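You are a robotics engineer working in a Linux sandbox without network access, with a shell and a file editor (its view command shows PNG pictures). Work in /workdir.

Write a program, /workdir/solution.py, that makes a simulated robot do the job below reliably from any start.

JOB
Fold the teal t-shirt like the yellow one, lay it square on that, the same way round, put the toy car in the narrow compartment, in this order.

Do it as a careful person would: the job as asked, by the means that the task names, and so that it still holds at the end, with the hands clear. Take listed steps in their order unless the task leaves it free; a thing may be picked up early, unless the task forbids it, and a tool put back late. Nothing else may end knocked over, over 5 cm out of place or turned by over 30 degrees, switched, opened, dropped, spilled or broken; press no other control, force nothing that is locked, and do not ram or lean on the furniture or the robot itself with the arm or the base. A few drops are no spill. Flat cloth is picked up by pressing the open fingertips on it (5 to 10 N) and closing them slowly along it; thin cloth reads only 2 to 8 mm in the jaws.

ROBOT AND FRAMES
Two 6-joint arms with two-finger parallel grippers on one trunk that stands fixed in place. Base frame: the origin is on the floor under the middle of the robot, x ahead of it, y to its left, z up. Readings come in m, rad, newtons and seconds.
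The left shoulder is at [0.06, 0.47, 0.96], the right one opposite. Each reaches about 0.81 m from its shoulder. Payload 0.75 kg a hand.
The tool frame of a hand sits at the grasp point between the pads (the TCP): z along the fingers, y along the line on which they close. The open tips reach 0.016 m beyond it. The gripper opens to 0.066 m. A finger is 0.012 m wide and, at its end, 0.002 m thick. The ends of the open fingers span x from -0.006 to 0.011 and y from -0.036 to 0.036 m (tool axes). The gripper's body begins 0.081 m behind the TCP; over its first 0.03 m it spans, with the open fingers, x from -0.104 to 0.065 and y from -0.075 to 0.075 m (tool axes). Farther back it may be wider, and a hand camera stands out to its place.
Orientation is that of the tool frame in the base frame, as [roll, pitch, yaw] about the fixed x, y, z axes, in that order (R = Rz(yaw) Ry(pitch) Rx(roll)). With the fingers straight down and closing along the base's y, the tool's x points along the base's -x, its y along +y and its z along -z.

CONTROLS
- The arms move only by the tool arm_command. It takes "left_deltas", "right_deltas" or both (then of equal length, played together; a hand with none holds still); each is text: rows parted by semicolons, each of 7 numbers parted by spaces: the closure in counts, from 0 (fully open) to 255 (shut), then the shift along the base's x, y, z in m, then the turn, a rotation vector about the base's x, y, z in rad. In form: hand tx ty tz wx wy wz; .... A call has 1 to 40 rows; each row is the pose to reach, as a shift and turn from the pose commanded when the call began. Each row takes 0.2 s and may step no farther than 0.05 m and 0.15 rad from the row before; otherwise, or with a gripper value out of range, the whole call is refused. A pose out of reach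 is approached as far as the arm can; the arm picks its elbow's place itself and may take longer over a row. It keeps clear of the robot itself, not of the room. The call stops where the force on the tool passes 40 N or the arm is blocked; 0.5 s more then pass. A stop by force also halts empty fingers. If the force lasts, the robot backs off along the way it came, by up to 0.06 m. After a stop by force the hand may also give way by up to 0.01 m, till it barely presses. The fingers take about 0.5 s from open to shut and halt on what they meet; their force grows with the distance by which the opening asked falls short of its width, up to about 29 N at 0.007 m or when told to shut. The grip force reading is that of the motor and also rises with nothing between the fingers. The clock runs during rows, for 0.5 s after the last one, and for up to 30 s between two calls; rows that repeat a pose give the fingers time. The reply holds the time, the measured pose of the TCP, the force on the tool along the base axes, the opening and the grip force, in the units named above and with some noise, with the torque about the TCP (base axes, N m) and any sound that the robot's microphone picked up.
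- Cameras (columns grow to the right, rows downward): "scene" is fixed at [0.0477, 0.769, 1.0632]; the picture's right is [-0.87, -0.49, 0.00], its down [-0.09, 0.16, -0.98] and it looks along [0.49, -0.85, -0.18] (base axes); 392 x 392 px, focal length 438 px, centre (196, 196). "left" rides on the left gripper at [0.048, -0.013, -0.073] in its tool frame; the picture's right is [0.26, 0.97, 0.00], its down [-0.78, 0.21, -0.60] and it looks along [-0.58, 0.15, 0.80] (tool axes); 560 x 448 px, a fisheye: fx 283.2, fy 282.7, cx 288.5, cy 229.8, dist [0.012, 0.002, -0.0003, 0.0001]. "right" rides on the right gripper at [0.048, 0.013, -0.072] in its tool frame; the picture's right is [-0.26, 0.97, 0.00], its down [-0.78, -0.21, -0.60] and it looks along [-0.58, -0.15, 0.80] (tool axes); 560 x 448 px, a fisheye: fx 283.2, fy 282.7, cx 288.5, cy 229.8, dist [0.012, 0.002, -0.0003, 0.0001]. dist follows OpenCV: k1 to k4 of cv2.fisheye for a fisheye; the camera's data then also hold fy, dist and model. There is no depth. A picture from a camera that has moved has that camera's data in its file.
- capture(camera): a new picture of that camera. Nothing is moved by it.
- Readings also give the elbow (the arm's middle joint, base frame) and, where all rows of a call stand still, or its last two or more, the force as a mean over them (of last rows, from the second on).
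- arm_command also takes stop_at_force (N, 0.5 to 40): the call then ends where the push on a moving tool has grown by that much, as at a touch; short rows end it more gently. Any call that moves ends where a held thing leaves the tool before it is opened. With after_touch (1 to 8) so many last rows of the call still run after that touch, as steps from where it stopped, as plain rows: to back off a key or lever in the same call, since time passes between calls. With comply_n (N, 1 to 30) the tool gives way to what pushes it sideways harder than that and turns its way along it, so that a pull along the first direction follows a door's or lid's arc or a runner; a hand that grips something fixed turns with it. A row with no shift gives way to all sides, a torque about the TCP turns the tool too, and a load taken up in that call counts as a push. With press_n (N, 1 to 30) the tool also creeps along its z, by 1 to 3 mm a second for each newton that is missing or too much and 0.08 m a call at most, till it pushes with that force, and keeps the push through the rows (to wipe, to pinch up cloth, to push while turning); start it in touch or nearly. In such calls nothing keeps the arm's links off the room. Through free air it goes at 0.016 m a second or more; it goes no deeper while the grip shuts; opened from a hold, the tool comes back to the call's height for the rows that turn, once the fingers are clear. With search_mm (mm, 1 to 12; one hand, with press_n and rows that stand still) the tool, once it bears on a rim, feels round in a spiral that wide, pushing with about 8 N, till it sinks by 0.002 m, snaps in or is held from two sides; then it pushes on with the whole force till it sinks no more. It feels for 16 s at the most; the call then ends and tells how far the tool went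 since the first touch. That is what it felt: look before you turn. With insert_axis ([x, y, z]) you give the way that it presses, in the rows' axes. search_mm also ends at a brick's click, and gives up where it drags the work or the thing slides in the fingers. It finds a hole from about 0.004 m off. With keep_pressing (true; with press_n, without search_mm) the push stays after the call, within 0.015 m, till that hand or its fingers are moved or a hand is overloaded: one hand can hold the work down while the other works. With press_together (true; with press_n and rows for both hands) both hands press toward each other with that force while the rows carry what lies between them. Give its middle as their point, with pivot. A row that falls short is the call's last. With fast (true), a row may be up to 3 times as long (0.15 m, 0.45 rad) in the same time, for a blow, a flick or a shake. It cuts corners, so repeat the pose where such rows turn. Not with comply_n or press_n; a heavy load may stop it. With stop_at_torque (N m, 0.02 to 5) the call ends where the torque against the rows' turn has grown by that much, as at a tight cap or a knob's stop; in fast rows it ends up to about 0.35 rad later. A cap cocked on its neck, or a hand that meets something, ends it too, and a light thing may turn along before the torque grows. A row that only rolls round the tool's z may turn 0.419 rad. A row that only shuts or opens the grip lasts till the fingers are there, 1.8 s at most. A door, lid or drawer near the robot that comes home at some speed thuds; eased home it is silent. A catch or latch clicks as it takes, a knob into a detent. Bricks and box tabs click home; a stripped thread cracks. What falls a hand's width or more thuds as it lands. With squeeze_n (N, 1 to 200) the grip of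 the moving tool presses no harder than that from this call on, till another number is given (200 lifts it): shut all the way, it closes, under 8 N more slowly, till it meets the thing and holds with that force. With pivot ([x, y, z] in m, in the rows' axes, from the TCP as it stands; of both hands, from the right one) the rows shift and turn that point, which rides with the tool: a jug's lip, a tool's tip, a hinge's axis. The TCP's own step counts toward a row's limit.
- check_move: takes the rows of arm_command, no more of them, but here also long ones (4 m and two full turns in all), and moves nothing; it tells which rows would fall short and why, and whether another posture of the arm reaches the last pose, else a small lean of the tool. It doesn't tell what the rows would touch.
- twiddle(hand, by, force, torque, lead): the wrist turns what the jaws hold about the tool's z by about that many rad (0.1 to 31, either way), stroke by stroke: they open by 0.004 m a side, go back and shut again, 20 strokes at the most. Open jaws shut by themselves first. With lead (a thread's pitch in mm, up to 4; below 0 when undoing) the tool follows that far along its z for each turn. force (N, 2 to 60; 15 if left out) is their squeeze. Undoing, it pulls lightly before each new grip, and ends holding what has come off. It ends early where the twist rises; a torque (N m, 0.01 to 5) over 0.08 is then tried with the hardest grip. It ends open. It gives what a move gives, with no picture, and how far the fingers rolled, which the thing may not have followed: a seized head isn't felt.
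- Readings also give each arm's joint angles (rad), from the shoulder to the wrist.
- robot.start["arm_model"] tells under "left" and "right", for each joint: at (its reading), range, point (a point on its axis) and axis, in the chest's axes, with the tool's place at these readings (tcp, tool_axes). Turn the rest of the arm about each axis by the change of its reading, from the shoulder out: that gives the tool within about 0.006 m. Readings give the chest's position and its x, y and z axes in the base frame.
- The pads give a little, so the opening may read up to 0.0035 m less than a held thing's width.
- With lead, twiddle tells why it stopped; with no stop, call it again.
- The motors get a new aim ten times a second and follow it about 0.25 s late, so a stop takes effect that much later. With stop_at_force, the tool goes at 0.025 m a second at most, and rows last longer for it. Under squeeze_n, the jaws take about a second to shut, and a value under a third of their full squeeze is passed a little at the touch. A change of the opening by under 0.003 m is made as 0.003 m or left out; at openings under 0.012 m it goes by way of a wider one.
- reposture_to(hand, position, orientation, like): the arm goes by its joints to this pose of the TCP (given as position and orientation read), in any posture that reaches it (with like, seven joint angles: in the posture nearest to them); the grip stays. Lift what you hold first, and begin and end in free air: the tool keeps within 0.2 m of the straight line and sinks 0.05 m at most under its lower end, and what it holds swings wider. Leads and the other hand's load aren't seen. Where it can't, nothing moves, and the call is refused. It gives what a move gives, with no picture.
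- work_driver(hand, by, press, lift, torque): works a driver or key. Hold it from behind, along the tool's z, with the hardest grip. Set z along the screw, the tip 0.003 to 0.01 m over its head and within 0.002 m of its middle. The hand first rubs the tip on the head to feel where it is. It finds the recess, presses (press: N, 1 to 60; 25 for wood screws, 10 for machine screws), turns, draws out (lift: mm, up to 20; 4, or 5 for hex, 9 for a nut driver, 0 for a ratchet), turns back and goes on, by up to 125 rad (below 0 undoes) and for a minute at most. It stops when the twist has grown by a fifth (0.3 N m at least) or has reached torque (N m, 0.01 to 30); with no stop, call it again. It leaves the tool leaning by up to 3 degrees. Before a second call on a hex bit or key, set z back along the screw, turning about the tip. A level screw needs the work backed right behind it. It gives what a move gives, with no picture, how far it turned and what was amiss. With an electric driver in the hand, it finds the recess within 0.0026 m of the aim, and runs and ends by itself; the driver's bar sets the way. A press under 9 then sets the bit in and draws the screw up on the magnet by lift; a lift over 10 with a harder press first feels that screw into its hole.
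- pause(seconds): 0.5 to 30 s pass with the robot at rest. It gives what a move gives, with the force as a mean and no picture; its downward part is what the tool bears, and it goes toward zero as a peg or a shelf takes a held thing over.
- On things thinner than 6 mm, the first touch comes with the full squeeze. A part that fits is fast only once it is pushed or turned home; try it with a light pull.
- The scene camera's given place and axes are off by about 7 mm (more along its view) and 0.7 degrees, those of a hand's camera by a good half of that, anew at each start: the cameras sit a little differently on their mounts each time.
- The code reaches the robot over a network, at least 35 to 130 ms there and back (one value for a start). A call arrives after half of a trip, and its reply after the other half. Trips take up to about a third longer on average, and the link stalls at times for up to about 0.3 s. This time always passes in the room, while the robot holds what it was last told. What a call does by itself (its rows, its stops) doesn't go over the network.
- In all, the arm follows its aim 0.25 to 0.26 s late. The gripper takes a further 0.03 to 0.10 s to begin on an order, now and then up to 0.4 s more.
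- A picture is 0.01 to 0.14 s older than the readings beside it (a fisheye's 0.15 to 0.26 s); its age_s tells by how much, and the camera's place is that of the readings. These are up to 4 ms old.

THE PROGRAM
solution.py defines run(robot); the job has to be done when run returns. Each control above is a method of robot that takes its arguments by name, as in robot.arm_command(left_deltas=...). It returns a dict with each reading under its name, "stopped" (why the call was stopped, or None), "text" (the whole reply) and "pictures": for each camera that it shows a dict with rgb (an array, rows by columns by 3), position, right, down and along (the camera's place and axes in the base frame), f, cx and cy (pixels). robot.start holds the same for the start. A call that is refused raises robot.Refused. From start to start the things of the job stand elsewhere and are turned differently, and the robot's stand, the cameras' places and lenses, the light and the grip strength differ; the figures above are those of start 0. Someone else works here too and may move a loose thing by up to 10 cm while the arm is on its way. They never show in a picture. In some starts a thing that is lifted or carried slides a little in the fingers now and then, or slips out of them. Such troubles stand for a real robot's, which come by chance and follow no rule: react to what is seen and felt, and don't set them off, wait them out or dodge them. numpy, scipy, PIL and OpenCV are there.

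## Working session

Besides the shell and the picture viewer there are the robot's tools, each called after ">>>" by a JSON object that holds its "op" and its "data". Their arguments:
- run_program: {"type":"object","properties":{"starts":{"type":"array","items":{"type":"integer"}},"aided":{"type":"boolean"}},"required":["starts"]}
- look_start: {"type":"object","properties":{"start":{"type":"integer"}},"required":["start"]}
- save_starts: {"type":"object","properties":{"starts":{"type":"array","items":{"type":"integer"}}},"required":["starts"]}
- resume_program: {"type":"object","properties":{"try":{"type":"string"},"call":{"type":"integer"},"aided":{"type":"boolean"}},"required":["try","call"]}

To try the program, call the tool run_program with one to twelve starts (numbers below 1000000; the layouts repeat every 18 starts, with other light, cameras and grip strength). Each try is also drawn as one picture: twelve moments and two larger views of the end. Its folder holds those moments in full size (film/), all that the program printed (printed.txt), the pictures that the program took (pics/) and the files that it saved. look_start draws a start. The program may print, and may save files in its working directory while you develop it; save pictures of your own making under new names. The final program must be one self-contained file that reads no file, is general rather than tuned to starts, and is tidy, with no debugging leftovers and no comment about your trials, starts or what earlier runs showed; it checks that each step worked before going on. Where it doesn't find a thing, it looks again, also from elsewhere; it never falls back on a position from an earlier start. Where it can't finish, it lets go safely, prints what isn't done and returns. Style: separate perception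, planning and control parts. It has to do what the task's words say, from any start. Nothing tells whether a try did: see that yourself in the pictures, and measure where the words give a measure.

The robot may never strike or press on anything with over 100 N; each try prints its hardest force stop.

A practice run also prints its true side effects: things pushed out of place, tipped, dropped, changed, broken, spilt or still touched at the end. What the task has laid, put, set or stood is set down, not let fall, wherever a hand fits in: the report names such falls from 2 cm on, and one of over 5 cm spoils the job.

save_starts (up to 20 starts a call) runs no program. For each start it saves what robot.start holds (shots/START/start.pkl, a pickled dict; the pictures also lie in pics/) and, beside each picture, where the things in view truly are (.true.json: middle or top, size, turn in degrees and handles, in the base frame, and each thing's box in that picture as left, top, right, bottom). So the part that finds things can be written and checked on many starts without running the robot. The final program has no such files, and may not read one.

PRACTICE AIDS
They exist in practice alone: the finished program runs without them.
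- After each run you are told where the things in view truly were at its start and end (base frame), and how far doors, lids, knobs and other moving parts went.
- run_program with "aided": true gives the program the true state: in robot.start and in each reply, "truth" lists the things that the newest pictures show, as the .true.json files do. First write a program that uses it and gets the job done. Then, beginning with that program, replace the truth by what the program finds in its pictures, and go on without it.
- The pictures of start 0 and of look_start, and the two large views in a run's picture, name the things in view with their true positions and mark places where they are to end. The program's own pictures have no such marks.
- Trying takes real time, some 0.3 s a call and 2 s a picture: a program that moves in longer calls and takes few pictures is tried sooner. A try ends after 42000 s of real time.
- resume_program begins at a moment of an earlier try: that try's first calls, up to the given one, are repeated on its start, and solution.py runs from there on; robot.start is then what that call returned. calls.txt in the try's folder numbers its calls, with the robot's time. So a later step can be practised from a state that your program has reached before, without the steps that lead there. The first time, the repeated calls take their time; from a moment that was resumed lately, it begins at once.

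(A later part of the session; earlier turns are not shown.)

View /workdir/dev/t.png

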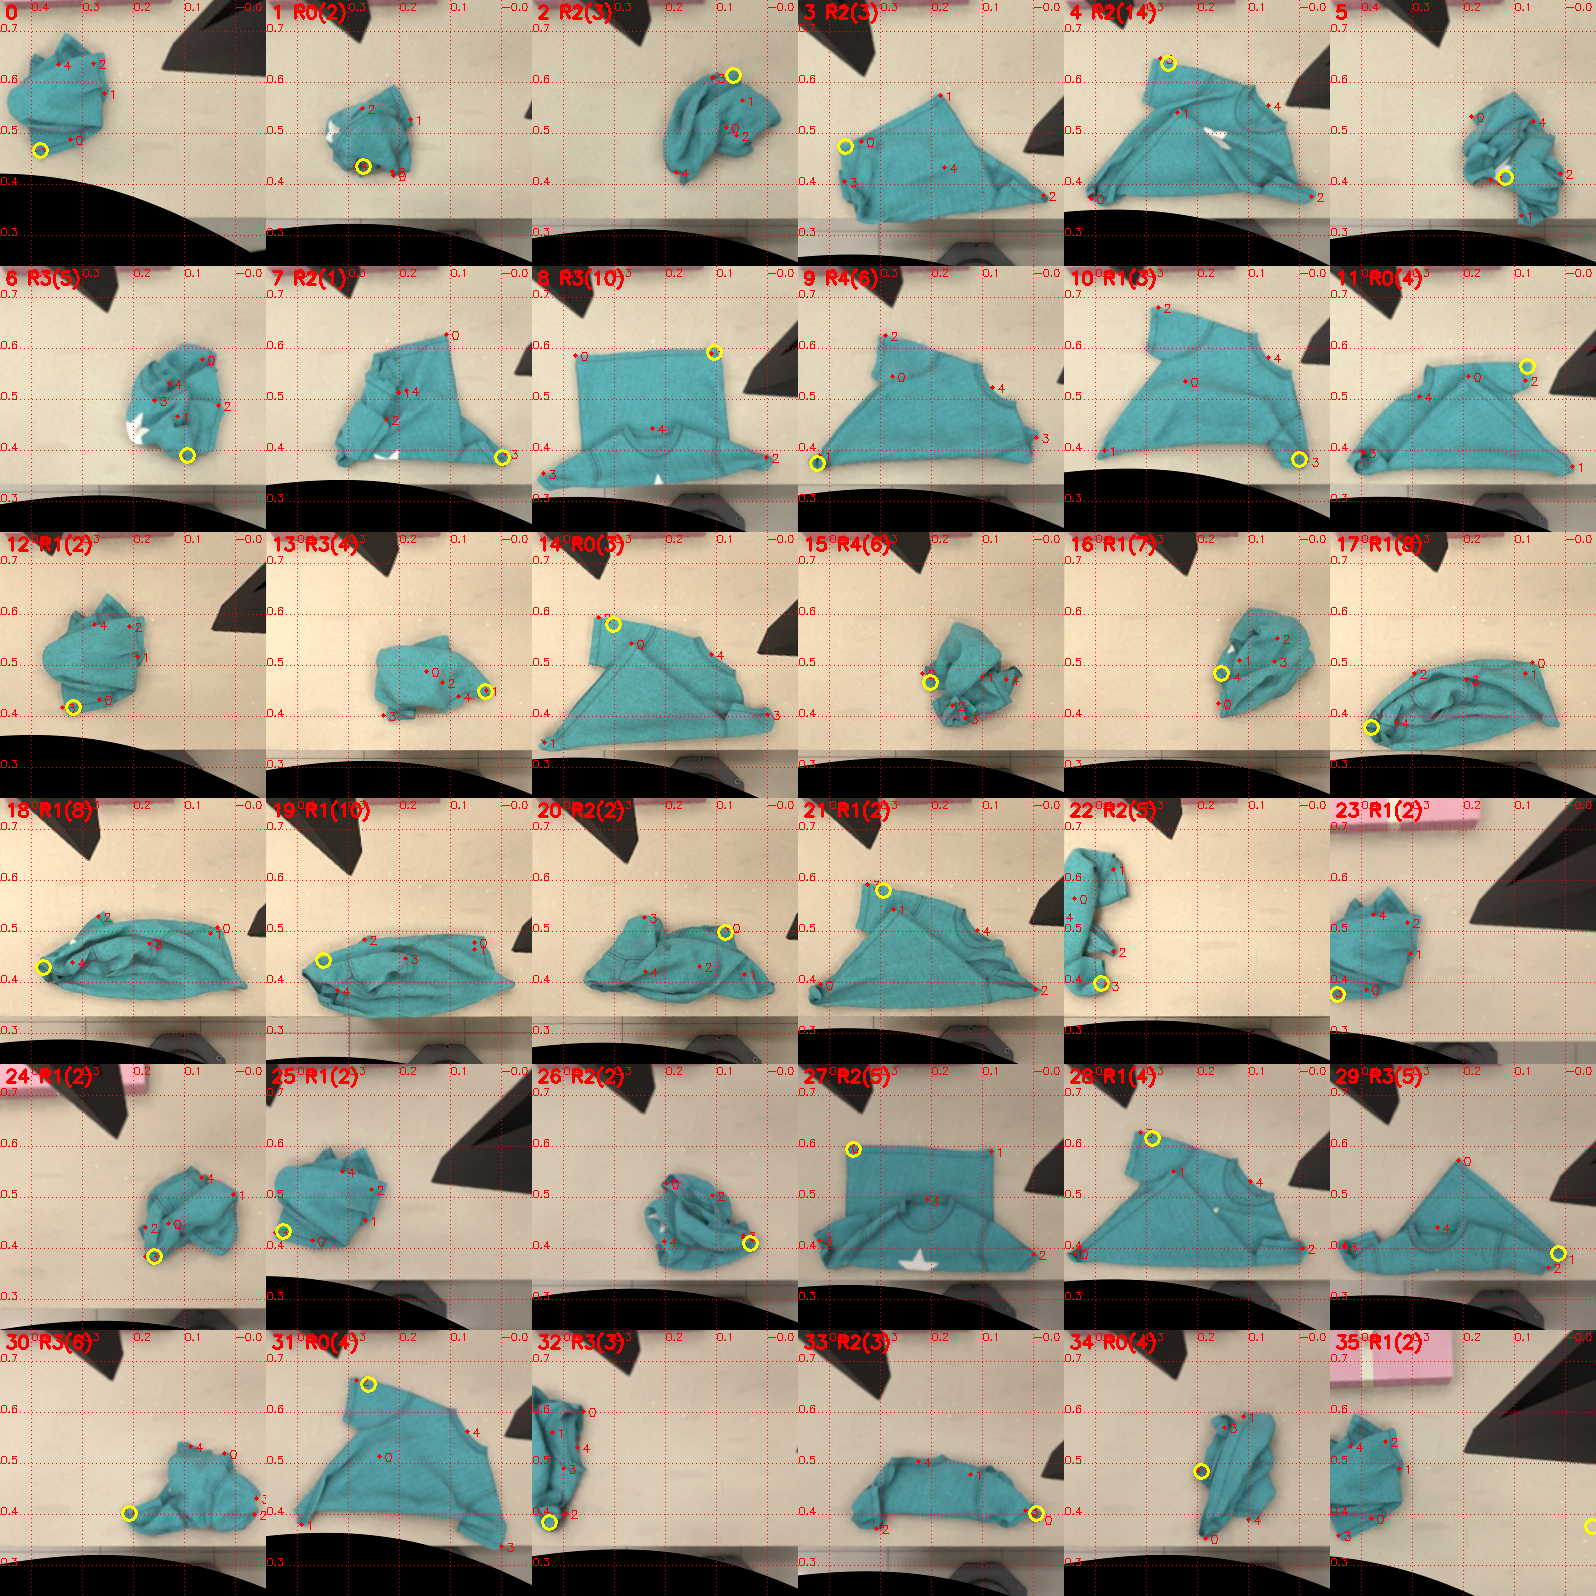

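```bash
cd /workdir; wc -l src/*.py; cat src/e_task.py
```

```text
  204 src/a_geometry.py
  195 src/b1_calibration.py
  231 src/b2_things.py
  199 src/b3_shirt.py
  416 src/c_planning.py
  252 src/d_control.py
  428 src/e_task.py
 1925 total
# =====================================================================================
# The job
# =====================================================================================

MOST_STEPS = 40
VIEWPOINTS = ((-25, 0.0, -0.05), (20, 0.0, 0.04), (-55, 0.05, -0.12), (0, 0.12, 0.08), (-10, -0.08, 0.0))
FOLDING, LAYING, STOWING = "fold the t-shirt", "lay it on the yellow one", "put the car in the compartment"


class Job:
    """The steps of the job. Each looks first, checks what the last one left, and names the next."""

    def __init__(self, robot):
        self.robot = robot
        self.hands = Hands(robot)
        self.arms = self.hands.arms
        self.undone = [FOLDING, LAYING, STOWING]
        self.bench = self.room = self.box = self.pile = self.compartment = self.car = self.heap = None
        self.home = None            # where the box stood when it was first moved
        self.shirt_place = None
        self.collar = None          # the heading of the collar on the shirt that is being folded
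        self.loose_end = None       # the heading in which a good corner to lift it by is to be sought
        self.way_back = {}          # for each hand, how to put back what it holds
        self.surveys = self.liftings = self.failed_liftings = self.foldings = 0

    def work(self, step, most=MOST_STEPS):
        for _ in range(most):
            try:
                if self.hands.adrift:
                    self.hands.rest()
                step = step()
            except (Failure, ValueError, self.robot.Refused) as trouble:
                print(f"Trouble in {step.__name__}: {trouble}")
                self.let_go()
            if step is None:
                return

    # ---------------------------------------------------------------- looking

    def views_of(self, place, height):
        """Ever more pictures of a place, from several sides."""
        hand = "left" if place[1] > self.bench.right else "right"
        views, side = [], SIDES[hand]
        self.hands.make_room_for(hand)
        for yaw, ahead, across in VIEWPOINTS:
            pose = viewing(self.arms[hand], place + [ahead, across * side], height, rad(yaw) * side)
            self.hands.travel(FULL_OPENING, **{hand: pose})
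            views += self.hands.look(hand)
            yield views

    def look_at_shirt(self, level=0.004, height=0.45, enough=None):
        """Find the shirt; looks on till all of it is seen, or as much as is `enough`."""
        shirt = None
        for views in self.views_of(self.shirt_place, height):
            shirt = find_shirt(views, level)
            if shirt and (enough(shirt) if enough else shirt.whole and len(views) > 1):
                break
        if shirt is None:
            self.heap = None
            self.shirt_place = self.box.centre if self.shirt_place[1] > 0 else hanging_place(self.bench)
            raise Failure("the teal shirt is not seen")
        self.heap = shirt.block(0.0)._replace(top=TABLE_Z + 2 * PACKET_HEIGHT)
        self.shirt_place = self.heap.centre
        return shirt

    def look_at_box(self):
        """Find the box again, and with it what it holds; gives the pictures."""
        for views in self.views_of(self.box.centre, 0.42):
            box = find_box(views, self.pile) if len(views) > 1 else None
            if box and dist(box.size, self.box.size) < 0.015:
                self.box_is_at(box._replace(size=self.box.size))
                return views
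        raise Failure("the box is not seen")

    def box_is_at(self, box):
        self.pile, self.compartment = self.pile.carried(self.box, box), self.compartment.carried(self.box, box)
        self.box = box

    def floor_at(self, place):
        """The height of what a thing at this place would rest on."""
        if self.box.distance(place) > 0:
            return 0.0
        if self.compartment.distance(place) < 0.003:
            return COMPARTMENT_FLOOR
        return PILE_HEIGHT + PACKET_HEIGHT * (LAYING not in self.undone)

    def car_in(self, views):
        """The car in these pictures, on the table or in the box."""
        for floor in (0.0, COMPARTMENT_FLOOR, self.floor_at(self.pile.centre)):
            car = find_car(views, floor)
            if car and self.floor_at(car.centre) == floor:
                return car
        return None

    def look_at_car(self):
        """Find the car where it was last, else anywhere on the table."""
        places = [np.array([self.bench.near + ahead, y]) for ahead in (0.15, 0.42) for y in (-0.4, -0.1, 0.2)]
        for place in [self.car.centre] + places:
            for views in itertools.islice(self.views_of(place, 0.33), 2):
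                car = self.car_in(views[-1:])
                if car:
                    self.car = car
                    return
        raise Failure("the car is not seen")

    # ---------------------------------------------------------------- getting ready

    def survey(self):
        hands, views = self.hands, []
        shift = np.array([(0.0, 0.0, 0.0), (0.03, -0.05, 0.02), (-0.02, 0.04, 0.01)])[self.surveys % 3]
        self.surveys += 1
        for poses in survey_poses(shift):
            hands.travel(**poses)
            views += hands.look(*HANDS)
        table = calibrate(views, list(self.arms.values()))
        self.bench = bench_on(table)
        hands.aim = {h: hands.pose(h) for h in HANDS}
        self.pile, self.car = find_pile(views), find_car(views)
        self.box = self.pile and find_box(views, self.pile)
        shirt = find_shirt(views, 0.004)
        if not (self.box and self.car and shirt):
            raise Failure("not all things of the job are seen")
        self.shirt_place = shirt.block(0.0).centre
        self.compartment = find_compartment(views, self.box, self.pile)
        self.room = Room(views, table, [self.box, self.car, shirt.block(0.0)])
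        return self.spread

    def make_way(self, needed):
        """Take the car off the blocks that are needed."""
        for _ in range(5):
            self.look_at_car()
            parking = parking_place(self.arms, self.bench, self.room, needed, self.car)
            if min(block.distance(self.car.outline()).min() for block in needed) > 0.016:
                return
            if dist(self.car.centre, parking.centre) < 0.012:
                return
            self.carry_car(parking)
        raise Failure("the car stays in the way")

    # ---------------------------------------------------------------- folding

    def spread(self):
        """Lift the shirt by a sleeve, take its lowest corner, and lay it out with one side folded over."""
        hands, left = self.hands, self.arms["left"]
        self.undone = [FOLDING, LAYING, STOWING]
        shirt = self.look_at_shirt()
        if self.box.distance(shirt.outline).min() < 0 or self.shirt_place[1] < self.bench.right:
            return self.fetch
        aside = box_off_the_bench(self.bench, self.home or self.box)
        if self.box.offset(aside) > 0.03 or folding_space(self.bench).distance(self.car.outline()).min() < 0:
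            self.make_way([folding_space(self.bench), *passing(self.box, aside)])
            self.move_box(aside, 0.015)
            shirt = self.look_at_shirt()
        corner = corner_to_lift(left, shirt, self.bench, self.loose_end, self.failed_liftings)
        if corner is None:
            return self.fetch
        self.liftings, self.failed_liftings = self.liftings + 1, self.failed_liftings + 1
        hands.travel(FULL_OPENING, right=round_the_hanging_end(self.arms["right"], self.bench)[0])
        hands.pinch("left", lambda extra: corner_pinch(left, corner, 0.012 + extra), 0.03)
        self.loose_end, self.shirt_place = None, np.array([self.bench.near + 0.15, self.bench.right + 0.2])
        hands.move(0.04, left=hoisting(left, hands.aim["left"], self.bench))
        span = self.take_hanging_end()
        self.failed_liftings = 0
        hands.move(**diagonal_lay(self.arms, self.bench, span, EASY_LAY_X if self.liftings == 1 else FARTHEST_LAY_X))
        hands.release(["left"], 0.03)
        self.loose_end = rad((40, -110, 0)[self.liftings % 3])
        self.lay_out()
        return self.fold_side

    def take_hanging_end(self):
        """Take the hanging shirt's lowest end with the right hand; gives the length between the hands."""
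        hands, arm = self.hands, self.arms["right"]
        arc = round_the_hanging_end(arm, self.bench)
        for higher, swing in ((-0.003, -35), (0.003, 15), (0.015, -35)):
            views = hands.look("right", wait=1.0)
            hands.move(0.04, 0.13, right=arc[1:])
            holder = hands.pose("left").tip
            ends = hanging_ends(views + hands.look("right"), holder)
            if ends:
                end = max(ends, key=lambda end: dist(end, holder)) + higher * UP
                if dist(end, holder) < 0.7 * HANGING_LENGTH:
                    raise Failure("the shirt does not fall open")
                hands.move(0.03, opening=0.055, right=taking_the_end(arm, self.bench, self.hand_over(end), rad(swing)))
                hands.set_opening(["right"], SHUT, 2)
                if hands.holding["right"]:
                    return dist(holder, end)
                hands.move(opening=0.055, right=backed(hands.aim["right"], 0.08))
            hands.move(0.04, 0.13, FULL_OPENING, right=arc[1::-1])
        raise Failure("the shirt's hanging end was not caught")

    def hand_over(self, end):
        """Bring the hanging end within the right hand's reach; gives where it then is."""
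        hands, arm = self.hands, self.arms["right"]
        if arm.radius(end) < LEVEL_REACH:
            return end
        holder, shift = hands.pose("left").tip, (LEVEL_REACH - 0.02 - arm.radius(end)) * along(arm.bearing(end))
        hands.move(0.01, left=holding_up(self.arms["left"], holder[:2] + shift))
        hands.look(wait=1.0)
        return end + hands.pose("left").tip - holder

    def lay_out(self):
        """Take the shoulder above the hem corner that the right hand holds, and lay the shirt on its front."""
        hands = self.hands
        shirt = self.look_at_shirt(enough=lambda shirt: shirt.star is not None or len(shirt.views) > 1)
        lie = fit_pattern(shirt, OPEN_TOP)
        if lie.fit < 0.8 or dist(lie.table(HEM_CORNER), hands.pose("right").tip[:2]) > 0.09:
            raise Failure("the shirt has not come to lie open")
        if not front_is_up(shirt, lie):
            raise Failure("the shirt has come to lie on its front")
        hands.pinch("left", lambda extra: shoulder_pinch(self.arms["left"], shirt, lie, 0.012 + extra), 0.026)
        held = hands.held()
        if not 0.27 < dist(held["left"].tip, held["right"].tip) < 0.36:
            raise Failure("the hands do not hold the ends of one side")
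        ways, turning = curtain_lay(self.arms, self.bench, held)
        hands.move(0.033, **ways)
        hands.move(0.02, right=turning)
        hands.release(HANDS)
        self.collar, self.shirt_place = np.pi / 2, np.array([self.bench.near + 0.15, self.bench.right + 0.18])

    def fetch(self):
        """Bring a shirt that lies in the box or off the bench back onto the bench."""
        hand = min(HANDS, key=lambda h: self.arms[h].radius(self.shirt_place))
        shirt = self.look_at_shirt(self.floor_at(self.shirt_place) + 0.01)
        pose = fetching_pinch(self.arms[hand], shirt, self.loose_end, self.box, self.floor_at)
        self.hands.make_room_for(hand)
        self.hands.pinch(hand, lambda extra: raised(pose, -extra), 0.04)
        self.hands.move(**{hand: raised(pose, 0.07)})
        self.put_down(hand)
        return self.spread

    def start_again(self, fault):
        print("The shirt is folded anew:", fault)
        self.foldings, self.loose_end = self.foldings + 1, self.collar + rad(45)
        return self.spread

    def leeway(self):
        """By how much the checks on the folds are eased, so that the job does not go round for ever."""
        return 0.002 * max(self.foldings - 1, 0)

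    def fold(self, ways):
        """Make a fold with both hands; should one lose its hold, the other lays the cloth back."""
        self.way_back = {h: raised(pose, 0.015) for h, pose in self.hands.held().items()}
        self.hands.move(0.025, 0.13, **ways)
        self.way_back = {}

    def fold_side(self):
        """Fold the side that still lies open over the back."""
        shirt = self.look_at_shirt()
        lie = fit_pattern(shirt, OPEN_SIDE)
        corner = shirt.corner_near(lie.table(HEM_CORNER))
        folded = np.median(folded_edge(shirt, lie))
        if lie.fit < 0.8 or corner is None or shirt.star is not None or abs(folded - 0.08) > 0.025 + self.leeway():
            return self.start_again("it does not lie flat on its front with one side folded")
        self.collar = lie.angle + np.pi / 2
        self.hands.pinch("left", lambda extra: sleeve_pinch(self.arms["left"], shirt, lie, 0.013 + extra), 0.023)
        self.hands.pinch("right", lambda extra: hem_pinch(self.arms["right"], corner, 0.02 + extra), 0.03, TWO_LAYERS)
        crease = np.clip(STRIP_WIDTH - folded, 0.074, 0.086)
        self.fold(side_fold(self.arms, lie, self.hands.held(), crease))
        self.hands.release(HANDS)
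        return self.fold_across

    def fold_across(self):
        """Turn the strip's collar toward the robot, then fold the collar half over the hem half."""
        shirt = self.look_at_shirt(0.008, 0.48)
        strip = shirt.block(self.collar)
        if np.abs(strip.size - (STRIP_LENGTH, STRIP_WIDTH)).max() > 0.035 + self.leeway():
            return self.start_again("its sides are not folded in")
        if abs(wrap(strip.yaw - np.pi)) > rad(25):
            self.hands.drag("left", strip_swing(self.arms["left"], self.bench, strip))
            self.collar, self.shirt_place = np.pi, np.array([self.bench.near + 0.17, 0.13])
            return self.fold_across
        strip = strip.facing(0.0)
        self.hands.scoop(side_scoops(strip, shirt.sides(strip, FLIP_HOLD - strip.size[0] / 2), SQUARELY), 0.045)
        self.fold(collar_flip(self.arms, self.bench, strip, self.hands.held()))
        self.hands.withdraw(0.04)
        self.collar, self.shirt_place = 0.0, self.shirt_place - [0.06, 0.0]
        return self.lay_on_pile

    # ---------------------------------------------------------------- laying

    def lay_on_pile(self):
        """Bring the box within reach of both hands, and carry the folded shirt onto the yellow one."""
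        shirt = self.look_at_shirt(0.018, 0.38)
        packet = shirt.block(0.0)
        if self.box.distance(packet.centre) < 0.05:
            return self.check_pile
        fault = packet_fault(shirt, packet, self.leeway() + 0.004)
        if fault:
            return self.start_again(fault)
        self.undone = [LAYING, STOWING]
        views = self.look_at_box()
        self.pile = find_pile(views) or self.pile
        self.compartment = find_compartment(views, self.box, self.pile)
        scoops = side_scoops(packet, shirt.sides(packet, packet.size[0] / 2 - CARRY_HOLD), ASLANT)
        place = box_for_laying(self.arms, self.bench, self.room, self.box, self.pile, scoops)
        if place is not self.box:
            self.make_way(scooping_space(self.arms, packet, scoops) + passing(self.box, place, self.home or self.box))
            self.slide_box(place)
            return self.lay_on_pile
        self.hands.scoop(scoops, 0.064, max(dist(scoops["left"][0], scoops["right"][0]) - CARRY_SPAN, 0.044) / 2)
        self.shirt_place = self.pile.centre
        self.hands.move(0.02, 0.08, **carrying(self.arms, packet, self.hands.held(), self.pile))
        self.hands.withdraw(0.03)
        return self.check_pile

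    def check_pile(self):
        shirt = self.look_at_shirt(PILE_HEIGHT + PACKET_HEIGHT, 0.42)
        fault = packet_fault(shirt, shirt.block(self.pile.yaw), self.leeway())
        if fault:
            return self.start_again(fault)
        self.look_at_box()
        local = self.pile.local(shirt.outline)
        if np.abs(np.abs([local.min(0), local.max(0)]) - PACKET_SIZE / 2).max() > 0.023 + self.leeway():
            return self.start_again("it does not lie square on the yellow one")
        self.undone = [STOWING]
        return self.stow_car

    # ---------------------------------------------------------------- the car and the box

    def stow_car(self):
        """Put the box back where it stood, and the car into its narrow compartment."""
        if self.home:
            self.return_box()
        else:
            self.look_at_box()
        self.look_at_car()
        if self.compartment.distance(self.car.centre) > 0:
            self.carry_car(self.car._replace(centre=self.compartment.centre, yaw=self.compartment.yaw + np.pi / 2))
            return self.stow_car
        self.undone = []
        return None

    def carry_car(self, goal):
        """Carry the car to its goal or, if no hand reaches both, to where the other hand can take it on."""
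        hands, obstacles = self.hands, [self.box, self.heap]
        able = [h for h in HANDS if self.arms[h].radius([self.car.centre, goal.centre]).max() < CAR_REACH]
        hand = min(able or HANDS, key=lambda h: self.arms[h].radius(self.car.centre))
        arm = self.arms[hand]
        goal = goal if able else handover_place(self.arms, self.bench, self.room, obstacles, self.car)
        goal = goal._replace(top=TABLE_Z + self.floor_at(goal.centre) + CAR_HEIGHT)
        hands.make_room_for(hand)
        hands.travel(FULL_OPENING, **{hand: raised(car_grip(arm, self.car), 0.11)})
        car = self.car_in(hands.look(hand))
        if car is None or dist(car.centre, self.car.centre) > 0.02:
            raise Failure("the car is no longer where it was")
        grip = car_grip(arm, car)
        hands.move(0.02, opening=0.056, **{hand: raised(grip, 0.045)})
        hands.move(0.015, **{hand: hands.corrected(hand, grip)})
        hands.set_opening([hand], SHUT, 3)
        self.way_back = {hand: []}
        if not 0.018 < hands.width[hand] < 0.045:
            raise Failure("the car was not caught")
        way = car_way(arm, obstacles, car, goal)
        self.way_back = {hand: way[-2::-1] + [grip]}
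        hands.move(0.022, **{hand: way})
        hands.move(0.012, **{hand: hands.corrected(hand, car_set_down(arm, goal, hands.width[hand]))})
        hands.release([hand], hands.width[hand] + 0.006)
        self.car, self.way_back = goal, {}

    def return_box(self):
        self.move_box(self.home, 0.018)
        self.home = None

    def move_box(self, place, leeway):
        """Slide the box till it is seen to stand at this place."""
        for attempt in range(4):
            self.look_at_box()
            if self.box.offset(place) < leeway + 0.005 * attempt:
                return
            self.slide_box(place)
        raise Failure("the box does not come to its place")

    def slide_box(self, place):
        """Take the box by its end wall and slide it."""
        hands, arm = self.hands, self.arms["right"]
        hands.make_room_for("right")
        hands.travel(0.03, right=wall_grip(arm, self.box, 0.17))
        hands.move(0.018, right=wall_grip(arm, self.box, 0.047))
        hands.set_opening(["right"], SHUT, 3)
        self.way_back = {"right": []}
        if not hands.holding["right"]:
            raise Failure("the box's wall was not caught")
        self.home = self.home or self.box
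        hands.move(0.02, 0.06, right=wall_grip(arm, place, 0.047, wall_twist(self.box, place)))
        hands.release(["right"], 0.03)
        self.way_back = {}
        self.box_is_at(place)

    # ---------------------------------------------------------------- ending

    def let_go(self):
        """Set down what the hands hold, and send them to rest."""
        hands = self.hands
        holding = [h for h in HANDS if hands.holding[h]][:1]
        hands.holding = {h: False for h in HANDS}
        for action in (lambda: hands.release([h for h in HANDS if h not in holding], 0.04),
                       lambda: holding and self.put_down(*holding), hands.rest):
            try:
                action()
            except (Failure, self.robot.Refused) as trouble:
                print("Trouble in letting go:", trouble)
        self.way_back = {}

    def put_down(self, hand):
        """Put what this hand holds back where it was taken, else on the bench."""
        hands, pose = self.hands, self.hands.aim[hand]
        on_the_table = self.heap and self.heap.centre[0] > self.bench.near + 0.05
        if hand in self.way_back:
            hands.move(**{hand: self.way_back[hand]})
        elif on_the_table and pose.tip[2] < TABLE_Z + 0.06:
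            hands.move(**{hand: Pose(np.maximum(pose.tip, [self.bench.near + 0.03, -1.0, 0.0]), pose.R)})
        else:
            self.shirt_place = hanging_place(self.bench)
            self.loose_end = self.arms[hand].bearing(self.shirt_place) + np.pi
            hands.move(0.035, **{hand: setting_down(self.arms[hand], pose, self.bench)})
        hands.release([hand], max(hands.width[hand] + 0.006, 0.04), 0.14)

    def tidy_up(self):
        if self.home:
            self.return_box()
        self.hands.rest()


def run(robot):
    job = Job(robot)
    job.work(job.survey)
    job.work(job.tidy_up, 3)
    print("Not done: " + ", ".join(job.undone) if job.undone else "The job is done.")
```

```bash
cd /workdir; cat src/c_planning.py
```

```text
# =====================================================================================
# Planning: poses
# =====================================================================================

HAND_HULL = np.array([(0.065, 0.0, -0.09), (0.0, 0.06, -0.06), (0.0, -0.06, -0.06), (-0.115, 0.0, -0.125),
                      *itertools.product((-0.022, 0.022), (-0.075, 0.075), (-0.097, -0.115))])
CAMERA_PLACE, CLEAR_SIGHT = np.array([0.048, 0.0, -0.089]), np.array([-0.22, 0.0, 1.0])     # in the tool's axes
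GOOD_MARGIN = 0.15
NEAREST_X = 0.265       # the hands keep this far from the trunk
SIDES = {"left": 1, "right": -1}
PARKED = {"left": Pose(np.array([0.33, 0.42, 1.05]), tool_axes(0.0)),
          "right": Pose(np.array([0.3, -0.25, 1.0]), tool_axes(rad(30)))}
REST = {h: Pose(np.array([0.36, 0.3 * side, 1.08]), FINGERS_DOWN) for h, side in SIDES.items()}


def raised(pose, height):
    return Pose(pose.tip + UP * height, pose.R)


def backed(pose, distance):
    return Pose(pose.tip - pose.R[:, 2] * distance, pose.R)


def opened(pose, opening):
    """Where the hand must be for its lower finger to stay in place as it opens by so much."""
    return Pose(pose.tip + pose.R[:, 1] * np.sign(pose.R[2, 1]) * opening / 2, pose.R)


def yaw_of(pose):
    return heading(-perp(pose.R[:2, 1]))


def nearer_way_round(yaw, direction):
    """The yaw or its opposite, whichever is nearer to the direction."""
    return direction + wrap(2 * (yaw - direction)) / 2


def reaching(arm, tip, yaw, toward=None, least=0.0):
    """The pose at `tip` that leans least, toward the arm's bearing unless told otherwise."""
    tip = np.asarray(tip, float)
    toward = arm.bearing(tip) if toward is None else toward
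    most = 50 + 400 * np.clip(tip[2] - TABLE_Z - 0.04, 0, 0.15)
    poses = [Pose(tip, tool_axes(yaw, lean, toward)) for lean in np.arange(least, rad(most), rad(2))]
    return max(poses, key=lambda pose: min(arm.margin(pose), GOOD_MARGIN))


def sidelong(arm, tip, yaw, toward, lean=rad(40)):
    """A pose that leans this way, or as nearly so as the arm's reach allows."""
    sense = np.sign(wrap(arm.bearing(tip) - toward))
    poses = [Pose(tip, tool_axes(yaw, lean + min(swing / 2, rad(9)), toward + sense * swing))
             for swing in rad(np.arange(0, 50, 2))]
    return max(poses, key=lambda pose: min(arm.margin(pose), 0.1))


def pinching(arm, place, yaw, height=0.0):
    """The pose for a pinch: it leans only so that both fingertips stay level."""
    toward = nearer_way_round(yaw, arm.bearing(place))
    R = reaching(arm, above(place, height - 0.012), yaw, toward).R
    return Pose(above(place, height) + 0.006 * np.clip(R[2, 0] / 0.15, -1, 1) * R[:, 0], R)


def scooping(arm, edge, inward, yaw, depth, height, opening):
    """A pose leaning over an edge, its lower fingertip at that depth within the edge and that height."""
    R = sidelong(arm, above(edge + along(inward) * 0.05, 0.015), yaw, nearer_way_round(yaw + np.pi / 2, inward)).R
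    return opened(Pose(above(edge + along(inward) * depth, height), R), opening)


def viewing(arm, target, height, yaw):
    """A pose whose camera sees the target from that height, clear of the fingers."""
    poses = []
    for lean in rad(sorted(range(-20, 50, 2), key=abs)):
        R = tool_axes(yaw, lean, arm.bearing(target))
        sight = R @ CLEAR_SIGHT
        poses.append(Pose(above(target, 0.0) + sight * height / sight[2] - R @ CAMERA_PLACE, R))
    return max(poses, key=lambda pose: min(arm.margin(pose), GOOD_MARGIN, arm.radius(pose.tip) - 0.1,
                                           GOOD_MARGIN + pose.tip[0] - NEAREST_X))


def survey_poses(shift):
    """Poses of both hands whose pictures, taken together, show the table from many sides."""
    plan = [((0.36, 0.30, 1.12), 0, 0, 0), ((0.44, 0.42, 1.05), 60, 0, 0), ((0.42, 0.38, 1.0), 20, 25, -90),
            ((0.40, 0.25, 1.0), -20, 25, 90), ((0.34, 0.2, 0.92), -10, 0, 0), ((0.42, 0.26, 1.10), -80, 0, 0),
            ((0.56, 0.25, 1.08), -150, 22, -25), ((0.52, 0.22, 1.05), -30, 15, -25)]
    return [{h: Pose((np.array(tip) + shift) * [1, side, 1], tool_axes(rad(yaw * side), rad(lean), rad(toward * side)))
             for h, side in SIDES.items()} for tip, yaw, lean, toward in plan]


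# =====================================================================================
# Planning: unfolding and folding
# =====================================================================================

Bench = namedtuple("Bench", "near right left")      # the part of the table where the shirt is folded
STRIP_WIDTH, STRIP_LENGTH = 0.161, 0.385
HANGING_END_Z, HANGING_LENGTH, LEVEL_REACH = 0.93, 0.41, 0.725
EASY_LAY_X, FARTHEST_LAY_X = 0.352, 0.395       # where the shirt may lie for the left hand to reach its shoulder
FIRST_CREASE, STRETCH = (0.097, 0.348), 0.008


def bench_on(table):
    return Bench(table.near, min(-0.05, table.left - 0.39), table.left)


def ways_through(arms, legs, yaws):
    """Poses for both hands; a leg gives each hand's x, y, height and, unless it is the usual one, yaw."""
    return {h: [reaching(arms[h], above(leg[i][:2], leg[i][2]), (*leg[i], yaws[i])[3]) for leg in legs]
            for i, h in enumerate(HANDS)}


def corner_to_lift(arm, shirt, bench, direction, attempt):
    """The corner to lift the shirt by: a sleeve's, else a sharp one that lies in this direction or near the arm."""
    def usable(corner):
        return (arm.margin(raised(corner_pinch(arm, corner, 0.012), -0.015)) > 0.03
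                and corner.place[0] > bench.near + 0.005 and bench.right - 0.03 < corner.place[1] < bench.left)

    def rank(corner):
        remoteness = arm.radius(corner.place) if direction is None else -corner.place @ along(direction)
        return remoteness + (corner.sharpness < rad(60))

    choice = list(filter(usable, open_sleeves(shirt) + sorted(shirt.corners(), key=rank)))
    return choice[attempt % len(choice)] if choice else None


def corner_pinch(arm, corner, depth):
    place = corner.place + depth * corner.inward
    return pinching(arm, place, nearer_way_round(heading(corner.inward), arm.bearing(place)))


def hanging_place(bench):
    return np.array([max(bench.near + 0.14, 0.42), bench.right + 0.17])


def holding_up(arm, place):
    return reaching(arm, np.append(place, HANGING_END_Z + HANGING_LENGTH), arm.bearing(place), least=rad(60))


def hoisting(arm, start, bench):
    place = hanging_place(bench)
    halfway = reaching(arm, np.append((start.tip[:2] + place) / 2, 1.1), arm.bearing(place), least=rad(30))
    return [raised(start, 0.04), halfway, holding_up(arm, place)]


def round_the_hanging_end(arm, bench):
    """Three poses on an arc round the hanging shirt's end, looking at it."""
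    place = hanging_place(bench)
    ways = arm.bearing(place) + rad([45, 0, -40])
    return [Pose(np.append(place + [0, -0.03] - along(way) * 0.18, HANGING_END_Z + 0.04), tool_axes(way, rad(lean)))
            for way, lean in zip(ways, (65, 42, 65))]


def taking_the_end(arm, bench, end, swing):
    """A nearly level approach to the hanging end, swung off the arm's bearing by this angle."""
    poses = [Pose(end, tool_axes(arm.bearing(hanging_place(bench)) + swing, rad(lean))) for lean in (78, 70, 62, 54)]
    return max(([backed(pose, distance) for distance in (0.06, 0.02, -0.008)] for pose in poses),
               key=lambda way: min(0.05, *map(arm.margin, way)))


def diagonal_lay(arms, bench, span, farthest):
    """Stretch the shirt between the hands, then lay it down while drawing it toward the robot."""
    x = min(bench.near + 0.05, farthest)
    y = min(bench.right + 0.05, bench.left - max(span, 0.41))
    start = hanging_place(bench)[0] + 0.03
    legs = [((start, y + 0.03 + 0.73 * span, 0.26 + 0.58 * span), (start, y + 0.03, 0.26))]
    legs += [((x + ahead, y + span - 0.02, height), (x + ahead, y, height))
             for ahead, height in ((0.23, 0.335), (0.275, 0.305), (0.195, 0.215), (0.035, 0.06), (0.0, 0.02))]
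    return ways_through(arms, legs, rad([-45, 60]))


def setting_down(arm, start, bench):
    """A way that lays cloth, which hangs from one hand, down on the bench."""
    out = along(arm.bearing(hanging_place(bench)))
    place = arm.shoulder[:2] + min(arm.radius(hanging_place(bench)), 0.7) * out
    legs = [((2 * start.tip[:2] + place) / 3, 0.38), (place, 0.42), (place + 0.07 * out, 0.27),
            (place - 0.07 * out, 0.03)]
    return [reaching(arm, above(*leg), arm.bearing(place)) for leg in legs]


def shoulder_pinch(arm, shirt, lie, depth):
    """A pinch where the first fold is to run; it closes along the shoulder seam, and so takes both layers."""
    outward = perp(unit(lie.table(SHOULDER) - lie.table(COLLAR[0])))
    return pinching(arm, shirt.nearest(lie.table(FIRST_CREASE)) - depth * outward, heading(outward))


def curtain_lay(arms, bench, held):
    """Lift the shirt by a shoulder and a hem corner and lay it out flat, the held side folded over.

    Gives both hands' ways, and the right hand's further way that turns the hem corner over."""
    left, right = held["left"].tip, held["right"].tip
    x, y, span = max(bench.near + 0.04, 0.29), bench.right + 0.012, dist(left[:2], right[:2]) + STRETCH
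    far, yaws = min(x + 0.44, 0.795), rad([60, 65])
    yaw = yaw_of(held["left"])
    legs = [((left[0] - 0.01, left[1], 0.05, yaw), (right[0] + 0.005, right[1] + 0.003, 0.04)),
            ((x + 0.2, y + span - 0.02, 0.26, (yaw + yaws[0]) / 2), (x + 0.08, y, 0.24))]
    for x_left, up_left, x_right, up_right in (
            (far - 0.16, 0.385, far - 0.24, 0.37), (far, 0.368, far - 0.10, 0.345), (x + 0.37, 0.31, x + 0.315, 0.28),
            (x + 0.28, 0.245, x + 0.255, 0.21), (x + 0.15, 0.14, x + 0.13, 0.125),
            (x + 0.02, 0.035, x - 0.005, 0.045), (x, 0.018, x - 0.03, 0.025)):
        apart = np.sqrt(span ** 2 - (x_left - x_right) ** 2 - (up_left - up_right) ** 2)
        legs.append(((x_left, y + apart, up_left), (x_right, y, up_right)))
    turning = [reaching(arms["right"], above((x + ahead, y), height), yaws[1])
               for ahead, height in ((-0.025, 0.042), (0.0, 0.046), (0.02, 0.034), (0.032, 0.017))]
    return ways_through(arms, legs, yaws), turning


def hem_pinch(arm, corner, depth):
    return pinching(arm, corner.place + depth * corner.inward, heading(corner.inward) - np.pi / 2)


def sleeve_pinch(arm, shirt, lie, depth):
    """A pinch on the sleeve's upper edge near its tip, with the wrist wound up for turning it over."""
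    outward = unit(lie.table(SLEEVE_TIP) - lie.table(SHOULDER))
    place = shirt.nearest(lie.table(SLEEVE_TIP) - 0.03 * outward) - depth * perp(outward)
    return pinching(arm, place, min(heading(outward) + np.pi, arm.bearing(place) + rad(160)))


def side_fold(arms, lie, held, crease):
    """Fold the open side over at the crease; the left hand rolls so that the sleeve turns over with it."""
    left, right = (lie.pattern(held[h].tip) for h in HANDS)
    sleeve, hem = left[0] - crease, max(right[0] - crease, 0.043)
    yaws = [yaw_of(held[h]) % (2 * np.pi) for h in HANDS]
    ways = {h: [] for h in HANDS}
    for out, up, up_hem, rolled in ((0.97, 0.2, 0.015, 0.0), (0.6, 0.65, 0.035, 0.25), (0.05, 0.98, 0.048, 0.5),
                                    (-0.4, 0.88, 0.045, 0.75), (-0.75, 0.55, 0.033, 0.95), (-0.97, 0.2, 0.018, 1.0)):
        yaw = yaws[0] + rolled * (lie.angle + rad(30) - yaws[0])
        tip = above(lie.table((crease + out * sleeve, left[1])), up * sleeve)
        ways["left"].append(sidelong(arms["left"], tip, yaw, lie.angle - np.pi / 2, rad(35)) if rolled
                            else Pose(tip, held["left"].R))
        tip = above(lie.table((right[0] - hem + out * hem, right[1])), up_hem)
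        ways["right"].append(reaching(arms["right"], tip, yaws[1]))
    return ways


def strip_swing(arm, bench, strip):
    """Draw the strip round by its hem end, on an arc, till the collar points to the robot."""
    radius, start, end = 0.205, strip.yaw - np.pi, rad(-10)
    first = strip.at((0.085 - strip.size[0] / 2 + radius, 0))
    last = np.array([min(bench.near + 0.311, 0.655), 0.12]) - radius * along(end)
    poses = []
    for share in np.linspace(0, 1, 9):
        angle, pivot = start + share * (end - start), first + min(share / 0.375, 1) * (last - first)
        poses.append(pinching(arm, pivot + radius * along(angle), angle, 0.005))
    return poses


PACKET_Y, FLIP_SPREAD = 0.125, 0.006
FLIP_HOLD, CARRY_HOLD = 0.068, 0.078    # how far from the collar the hands hold for the last fold, and for carrying
CARRY_SPAN = 0.11                       # fingertips this close together get the narrower lower half, too
SQUARELY = {"left": 0.0, "right": 0.0}
ASLANT = {"left": rad(10), "right": rad(-30)}       # yaws that keep the hands' bodies away from the box


def side_scoops(block, edges, slants):
    """For each hand its edge, the heading that leads in from there, and its yaw."""
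    return {h: (edge, block.yaw - side * np.pi / 2, block.yaw + slants[h])
            for (h, side), edge in zip(SIDES.items(), edges)}


def collar_flip(arms, bench, strip, held):
    """Draw the strip back, then roll its collar half over the hem half, low, so that the sides stay folded."""
    left, right = (held[h].tip[:2] for h in HANDS)
    start = strip._replace(centre=(left + right) / 2)
    back = strip._replace(centre=np.array([max(bench.near - 0.1, NEAREST_X), PACKET_Y]), yaw=0.0)
    half, end = dist(left, right) / 2 + FLIP_SPREAD, 2 * (PACKET_SIZE[0] - FLIP_HOLD)
    legs = [(start, 0.0, 0.02, 0), (back, 0.015, 0.025, 0), (back, 0.0, 0.06, 45), (back, 0.01, 0.075, 85),
            (back, 0.05, 0.085, 120), (back, end - 0.01, 0.085, 135), (back, end, 0.055, 146),
            (back, end - 0.003, 0.03, 150)]
    return abreast(arms, half, legs, SQUARELY)


def abreast(arms, half, legs, slants):
    """Ways for hands that hold both sides; a leg gives a block, how far ahead in it, the height and the roll."""
    return {h: [sidelong(arms[h], above(block.at((ahead, side * half)), height),
                         block.yaw + slants[h] + side * rad(roll), block.yaw + slants[h] - side * np.pi / 2)
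                for block, ahead, height, roll in legs] for h, side in SIDES.items()}


def carrying(arms, packet, held, pile):
    """Carry the packet onto the pile; its hanging fold is drawn over the divider, which pulls it straight."""
    left, right = (held[h].tip[:2] for h in HANDS)
    hold, top = packet.local((left + right) / 2), pile.top - TABLE_Z
    start, end = packet._replace(centre=packet.at(hold)), pile._replace(centre=pile.at(hold), yaw=pile.yaw + rad(3))
    legs = [(start, 0.0, 0.04, 0), (start, -0.025, 0.11, -10), (start, -0.03, 0.19, -15), (end, -0.09, 0.19, -15),
            (end, -0.08, top + 0.1, -15), (end, -0.04, top + 0.068, -15), (end, -0.003, top + 0.046, -12),
            (end, 0.018, top + 0.034, -5), (end, 0.015, top + 0.024, 0)]
    return abreast(arms, dist(left, right) / 2 + 0.003, legs, ASLANT)


def fetching_pinch(arm, shirt, direction, box, floor_at):
    """A pinch on a stray shirt: within its outline, toward a direction, within reach and clear of the box's walls."""
    plan = Plan(TABLE_Z, shirt.outline.min(0) - 0.01, shirt.outline.max(0) + 0.01)
    depth = ndimage.distance_transform_edt(plan.filled(shirt.outline)) * plan.cell
    places = plan.points[..., :2]
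    worth = (np.minimum(np.minimum(depth, 0.02), np.abs(box.distance(places)) - 0.015)
             + 0.1 * places @ along(direction or np.pi) - 0.3 * np.maximum(arm.radius(places), 0.58))
    place = places[np.unravel_index(np.argmax(np.where(depth > 0, worth, -1)), worth.shape)]
    return pinching(arm, place, arm.bearing(place), floor_at(place))


# =====================================================================================
# Planning: the box and the car
# =====================================================================================

def wall_grip(arm, box, height, twist=0.0):
    """A pose astride the box's end wall."""
    return reaching(arm, above(box.at((-box.size[0] / 2, 0)), height), box.yaw + twist + np.pi / 2)


def wall_twist(box, place):
    """The wall gives in the grip, so a box that is turned on the spot needs the hand to turn farther."""
    on_the_spot = dist(box.centre, place.centre) < 0.04
    return np.clip(2 * wrap(place.yaw - box.yaw), -rad(5), rad(5)) * on_the_spot


def scooping_hull(arm, scoop):
    """The points of a scooping hand that come lower than the box's rim."""
    poses = [scooping(arm, *scoop, depth, 0.0, FULL_OPENING) for depth in (-0.016, 0.02)]
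    points = np.concatenate([pose.tip + HAND_HULL @ pose.R.T for pose in poses])
    return points[points[:, 2] < TABLE_Z + BOX_HEIGHT + 0.005]


def box_for_laying(arms, bench, room, box, pile, scoops):
    """Where the box must stand for both hands to reach the pile, with room to take up the packet."""
    hand = scooping_hull(arms["right"], scoops["right"])

    def worth(place):
        left_side, end_wall = pile.carried(box, place).at((0.045, 0.07)), place.at((-box.size[0] / 2, 0))
        return min(0.735 - arms["left"].radius(left_side), place.distance(hand).min() - 0.005,
                   room.at(place.outline()).min() + 0.005, end_wall[0] - NEAREST_X + 0.025,
                   place.centre[0] - bench.near - 0.045)

    best = max((box._replace(centre=np.array([x, y]), yaw=yaw) for yaw in rad([5, 10, 15, 20])
                for x in np.arange(0.39, 0.47, 0.005) for y in np.arange(-0.26, -0.18, 0.005)), key=worth)
    return box if worth(box) > min(worth(best) - 0.01, 0.0) else best


def box_off_the_bench(bench, box):
    """Where the box leaves the bench free: where it stands, if it does so there."""
    outline = box.outline()
    if outline[outline[:, 0] < bench.near + 0.36, 1].max(initial=-1.0) < bench.right - 0.07:
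        return box
    return box._replace(centre=np.array([max(box.centre[0], bench.near + 0.3), bench.right - 0.08 - box.size[1] / 2]),
                        yaw=0.0)


def passing(*stops):
    """The blocks that the box fills on its way from stop to stop."""
    return [a._replace(centre=a.centre + share * (b.centre - a.centre), yaw=a.yaw + share * wrap(b.yaw - a.yaw))
            for a, b in zip(stops, stops[1:]) for share in np.linspace(0, 1, 6)]


def folding_space(bench):
    return Block(np.array([bench.near + 0.25, (bench.left + bench.right - 0.04) / 2]), 0.0,
                 np.array([0.6, bench.left - bench.right + 0.04]), TABLE_Z)


def scooping_space(arms, packet, scoops):
    """The packet, and the space that the hands need beside it."""
    return [packet] + [block_around(np.r_[scooping_hull(arms[h], scoops[h])[:, :2], [scoops[h][0]]], TABLE_Z)
                       for h in HANDS]


def free_place(bench, room, needed, car, cost):
    """The car at a roomy place off the blocks that are needed; `cost` ranks equally roomy places."""
    def clearance(places):
        return np.min([block.distance(places) for block in needed]
                      + [room.at(places) - 0.012, places[:, 0] - bench.near, bench.left - places[:, 1] - 0.02], 0)

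    places = room.plan.points[..., :2].reshape(-1, 2)
    place = places[np.argmax(np.minimum(clearance(places), 0.06) - cost(places))]
    return max((car._replace(centre=place, yaw=yaw) for yaw in rad([90, 120, 60, 30, 150, 0])),
               key=lambda parked: min(clearance(parked.outline()).min(), 0.03))


def parking_place(arms, bench, room, needed, car):
    """Where the car can wait: near it and, if may be, within the right hand's reach."""
    def cost(places):
        left, right = (np.abs(arms[h].radius(places) - 0.39) < 0.17 for h in HANDS)
        return 0.02 * np.linalg.norm(places - car.centre, axis=1) + np.where(right, 0, np.where(left, 0.015, 1))

    return free_place(bench, room, needed, car, cost)


def handover_place(arms, bench, room, needed, car):
    """Where one hand can leave the car for the other; only the left one may have to lean there."""
    left, right = (arms[h].radius for h in HANDS)
    car = free_place(bench, room, needed, car, lambda places: 0.4 * np.maximum(left(places) - 0.05, right(places)))
    return car._replace(yaw=arms["left"].bearing(car.centre))


CAR_GRIP = 0.015        # the fingertips' height over the car's underside
CAR_CLEARANCE, CAR_REACH = 0.015, 0.66


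def car_grip(arm, car):
    """A pose astride the middle of the car's body."""
    return reaching(arm, np.append(car.centre, car.top - CAR_HEIGHT + CAR_GRIP),
                    nearer_way_round(car.yaw, arm.bearing(car.centre) + rad(20)))


def car_set_down(arm, car, width):
    """Where to let go of the car; fingers that hold it by its wheels fit only into the compartment's top."""
    in_the_box = car.top > TABLE_Z + CAR_HEIGHT + COMPARTMENT_FLOOR / 2
    return raised(car_grip(arm, car), max((width - 0.031) * in_the_box, -0.002))


def car_way(arm, obstacles, car, goal):
    """Carry the car low, and lift it only over what stands in its way."""
    start, end = car_grip(arm, car), car_grip(arm, goal)
    poses = [between(start, end, share) for share in np.linspace(0, 1, 31)]
    low = min(start.tip[2], end.tip[2])
    heights = np.array([max([low] + [block.top + CAR_GRIP for block in obstacles if block.distance(pose.tip) < 0.045])
                        for pose in poses])
    over = np.nonzero(heights > low)[0]
    first, last = (max(over[0] - 1, 0), min(over[-1] + 1, 30)) if len(over) else (0, 30)
    legs = [(0, heights[0]), (first, heights[0]), (first, heights.max()), (last, heights.max()), (last, heights[-1]),
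            (30, heights[-1])]
    return [Pose(np.append(poses[i].tip[:2], z + CAR_CLEARANCE), poses[i].R) for i, z in dict.fromkeys(legs)]
```

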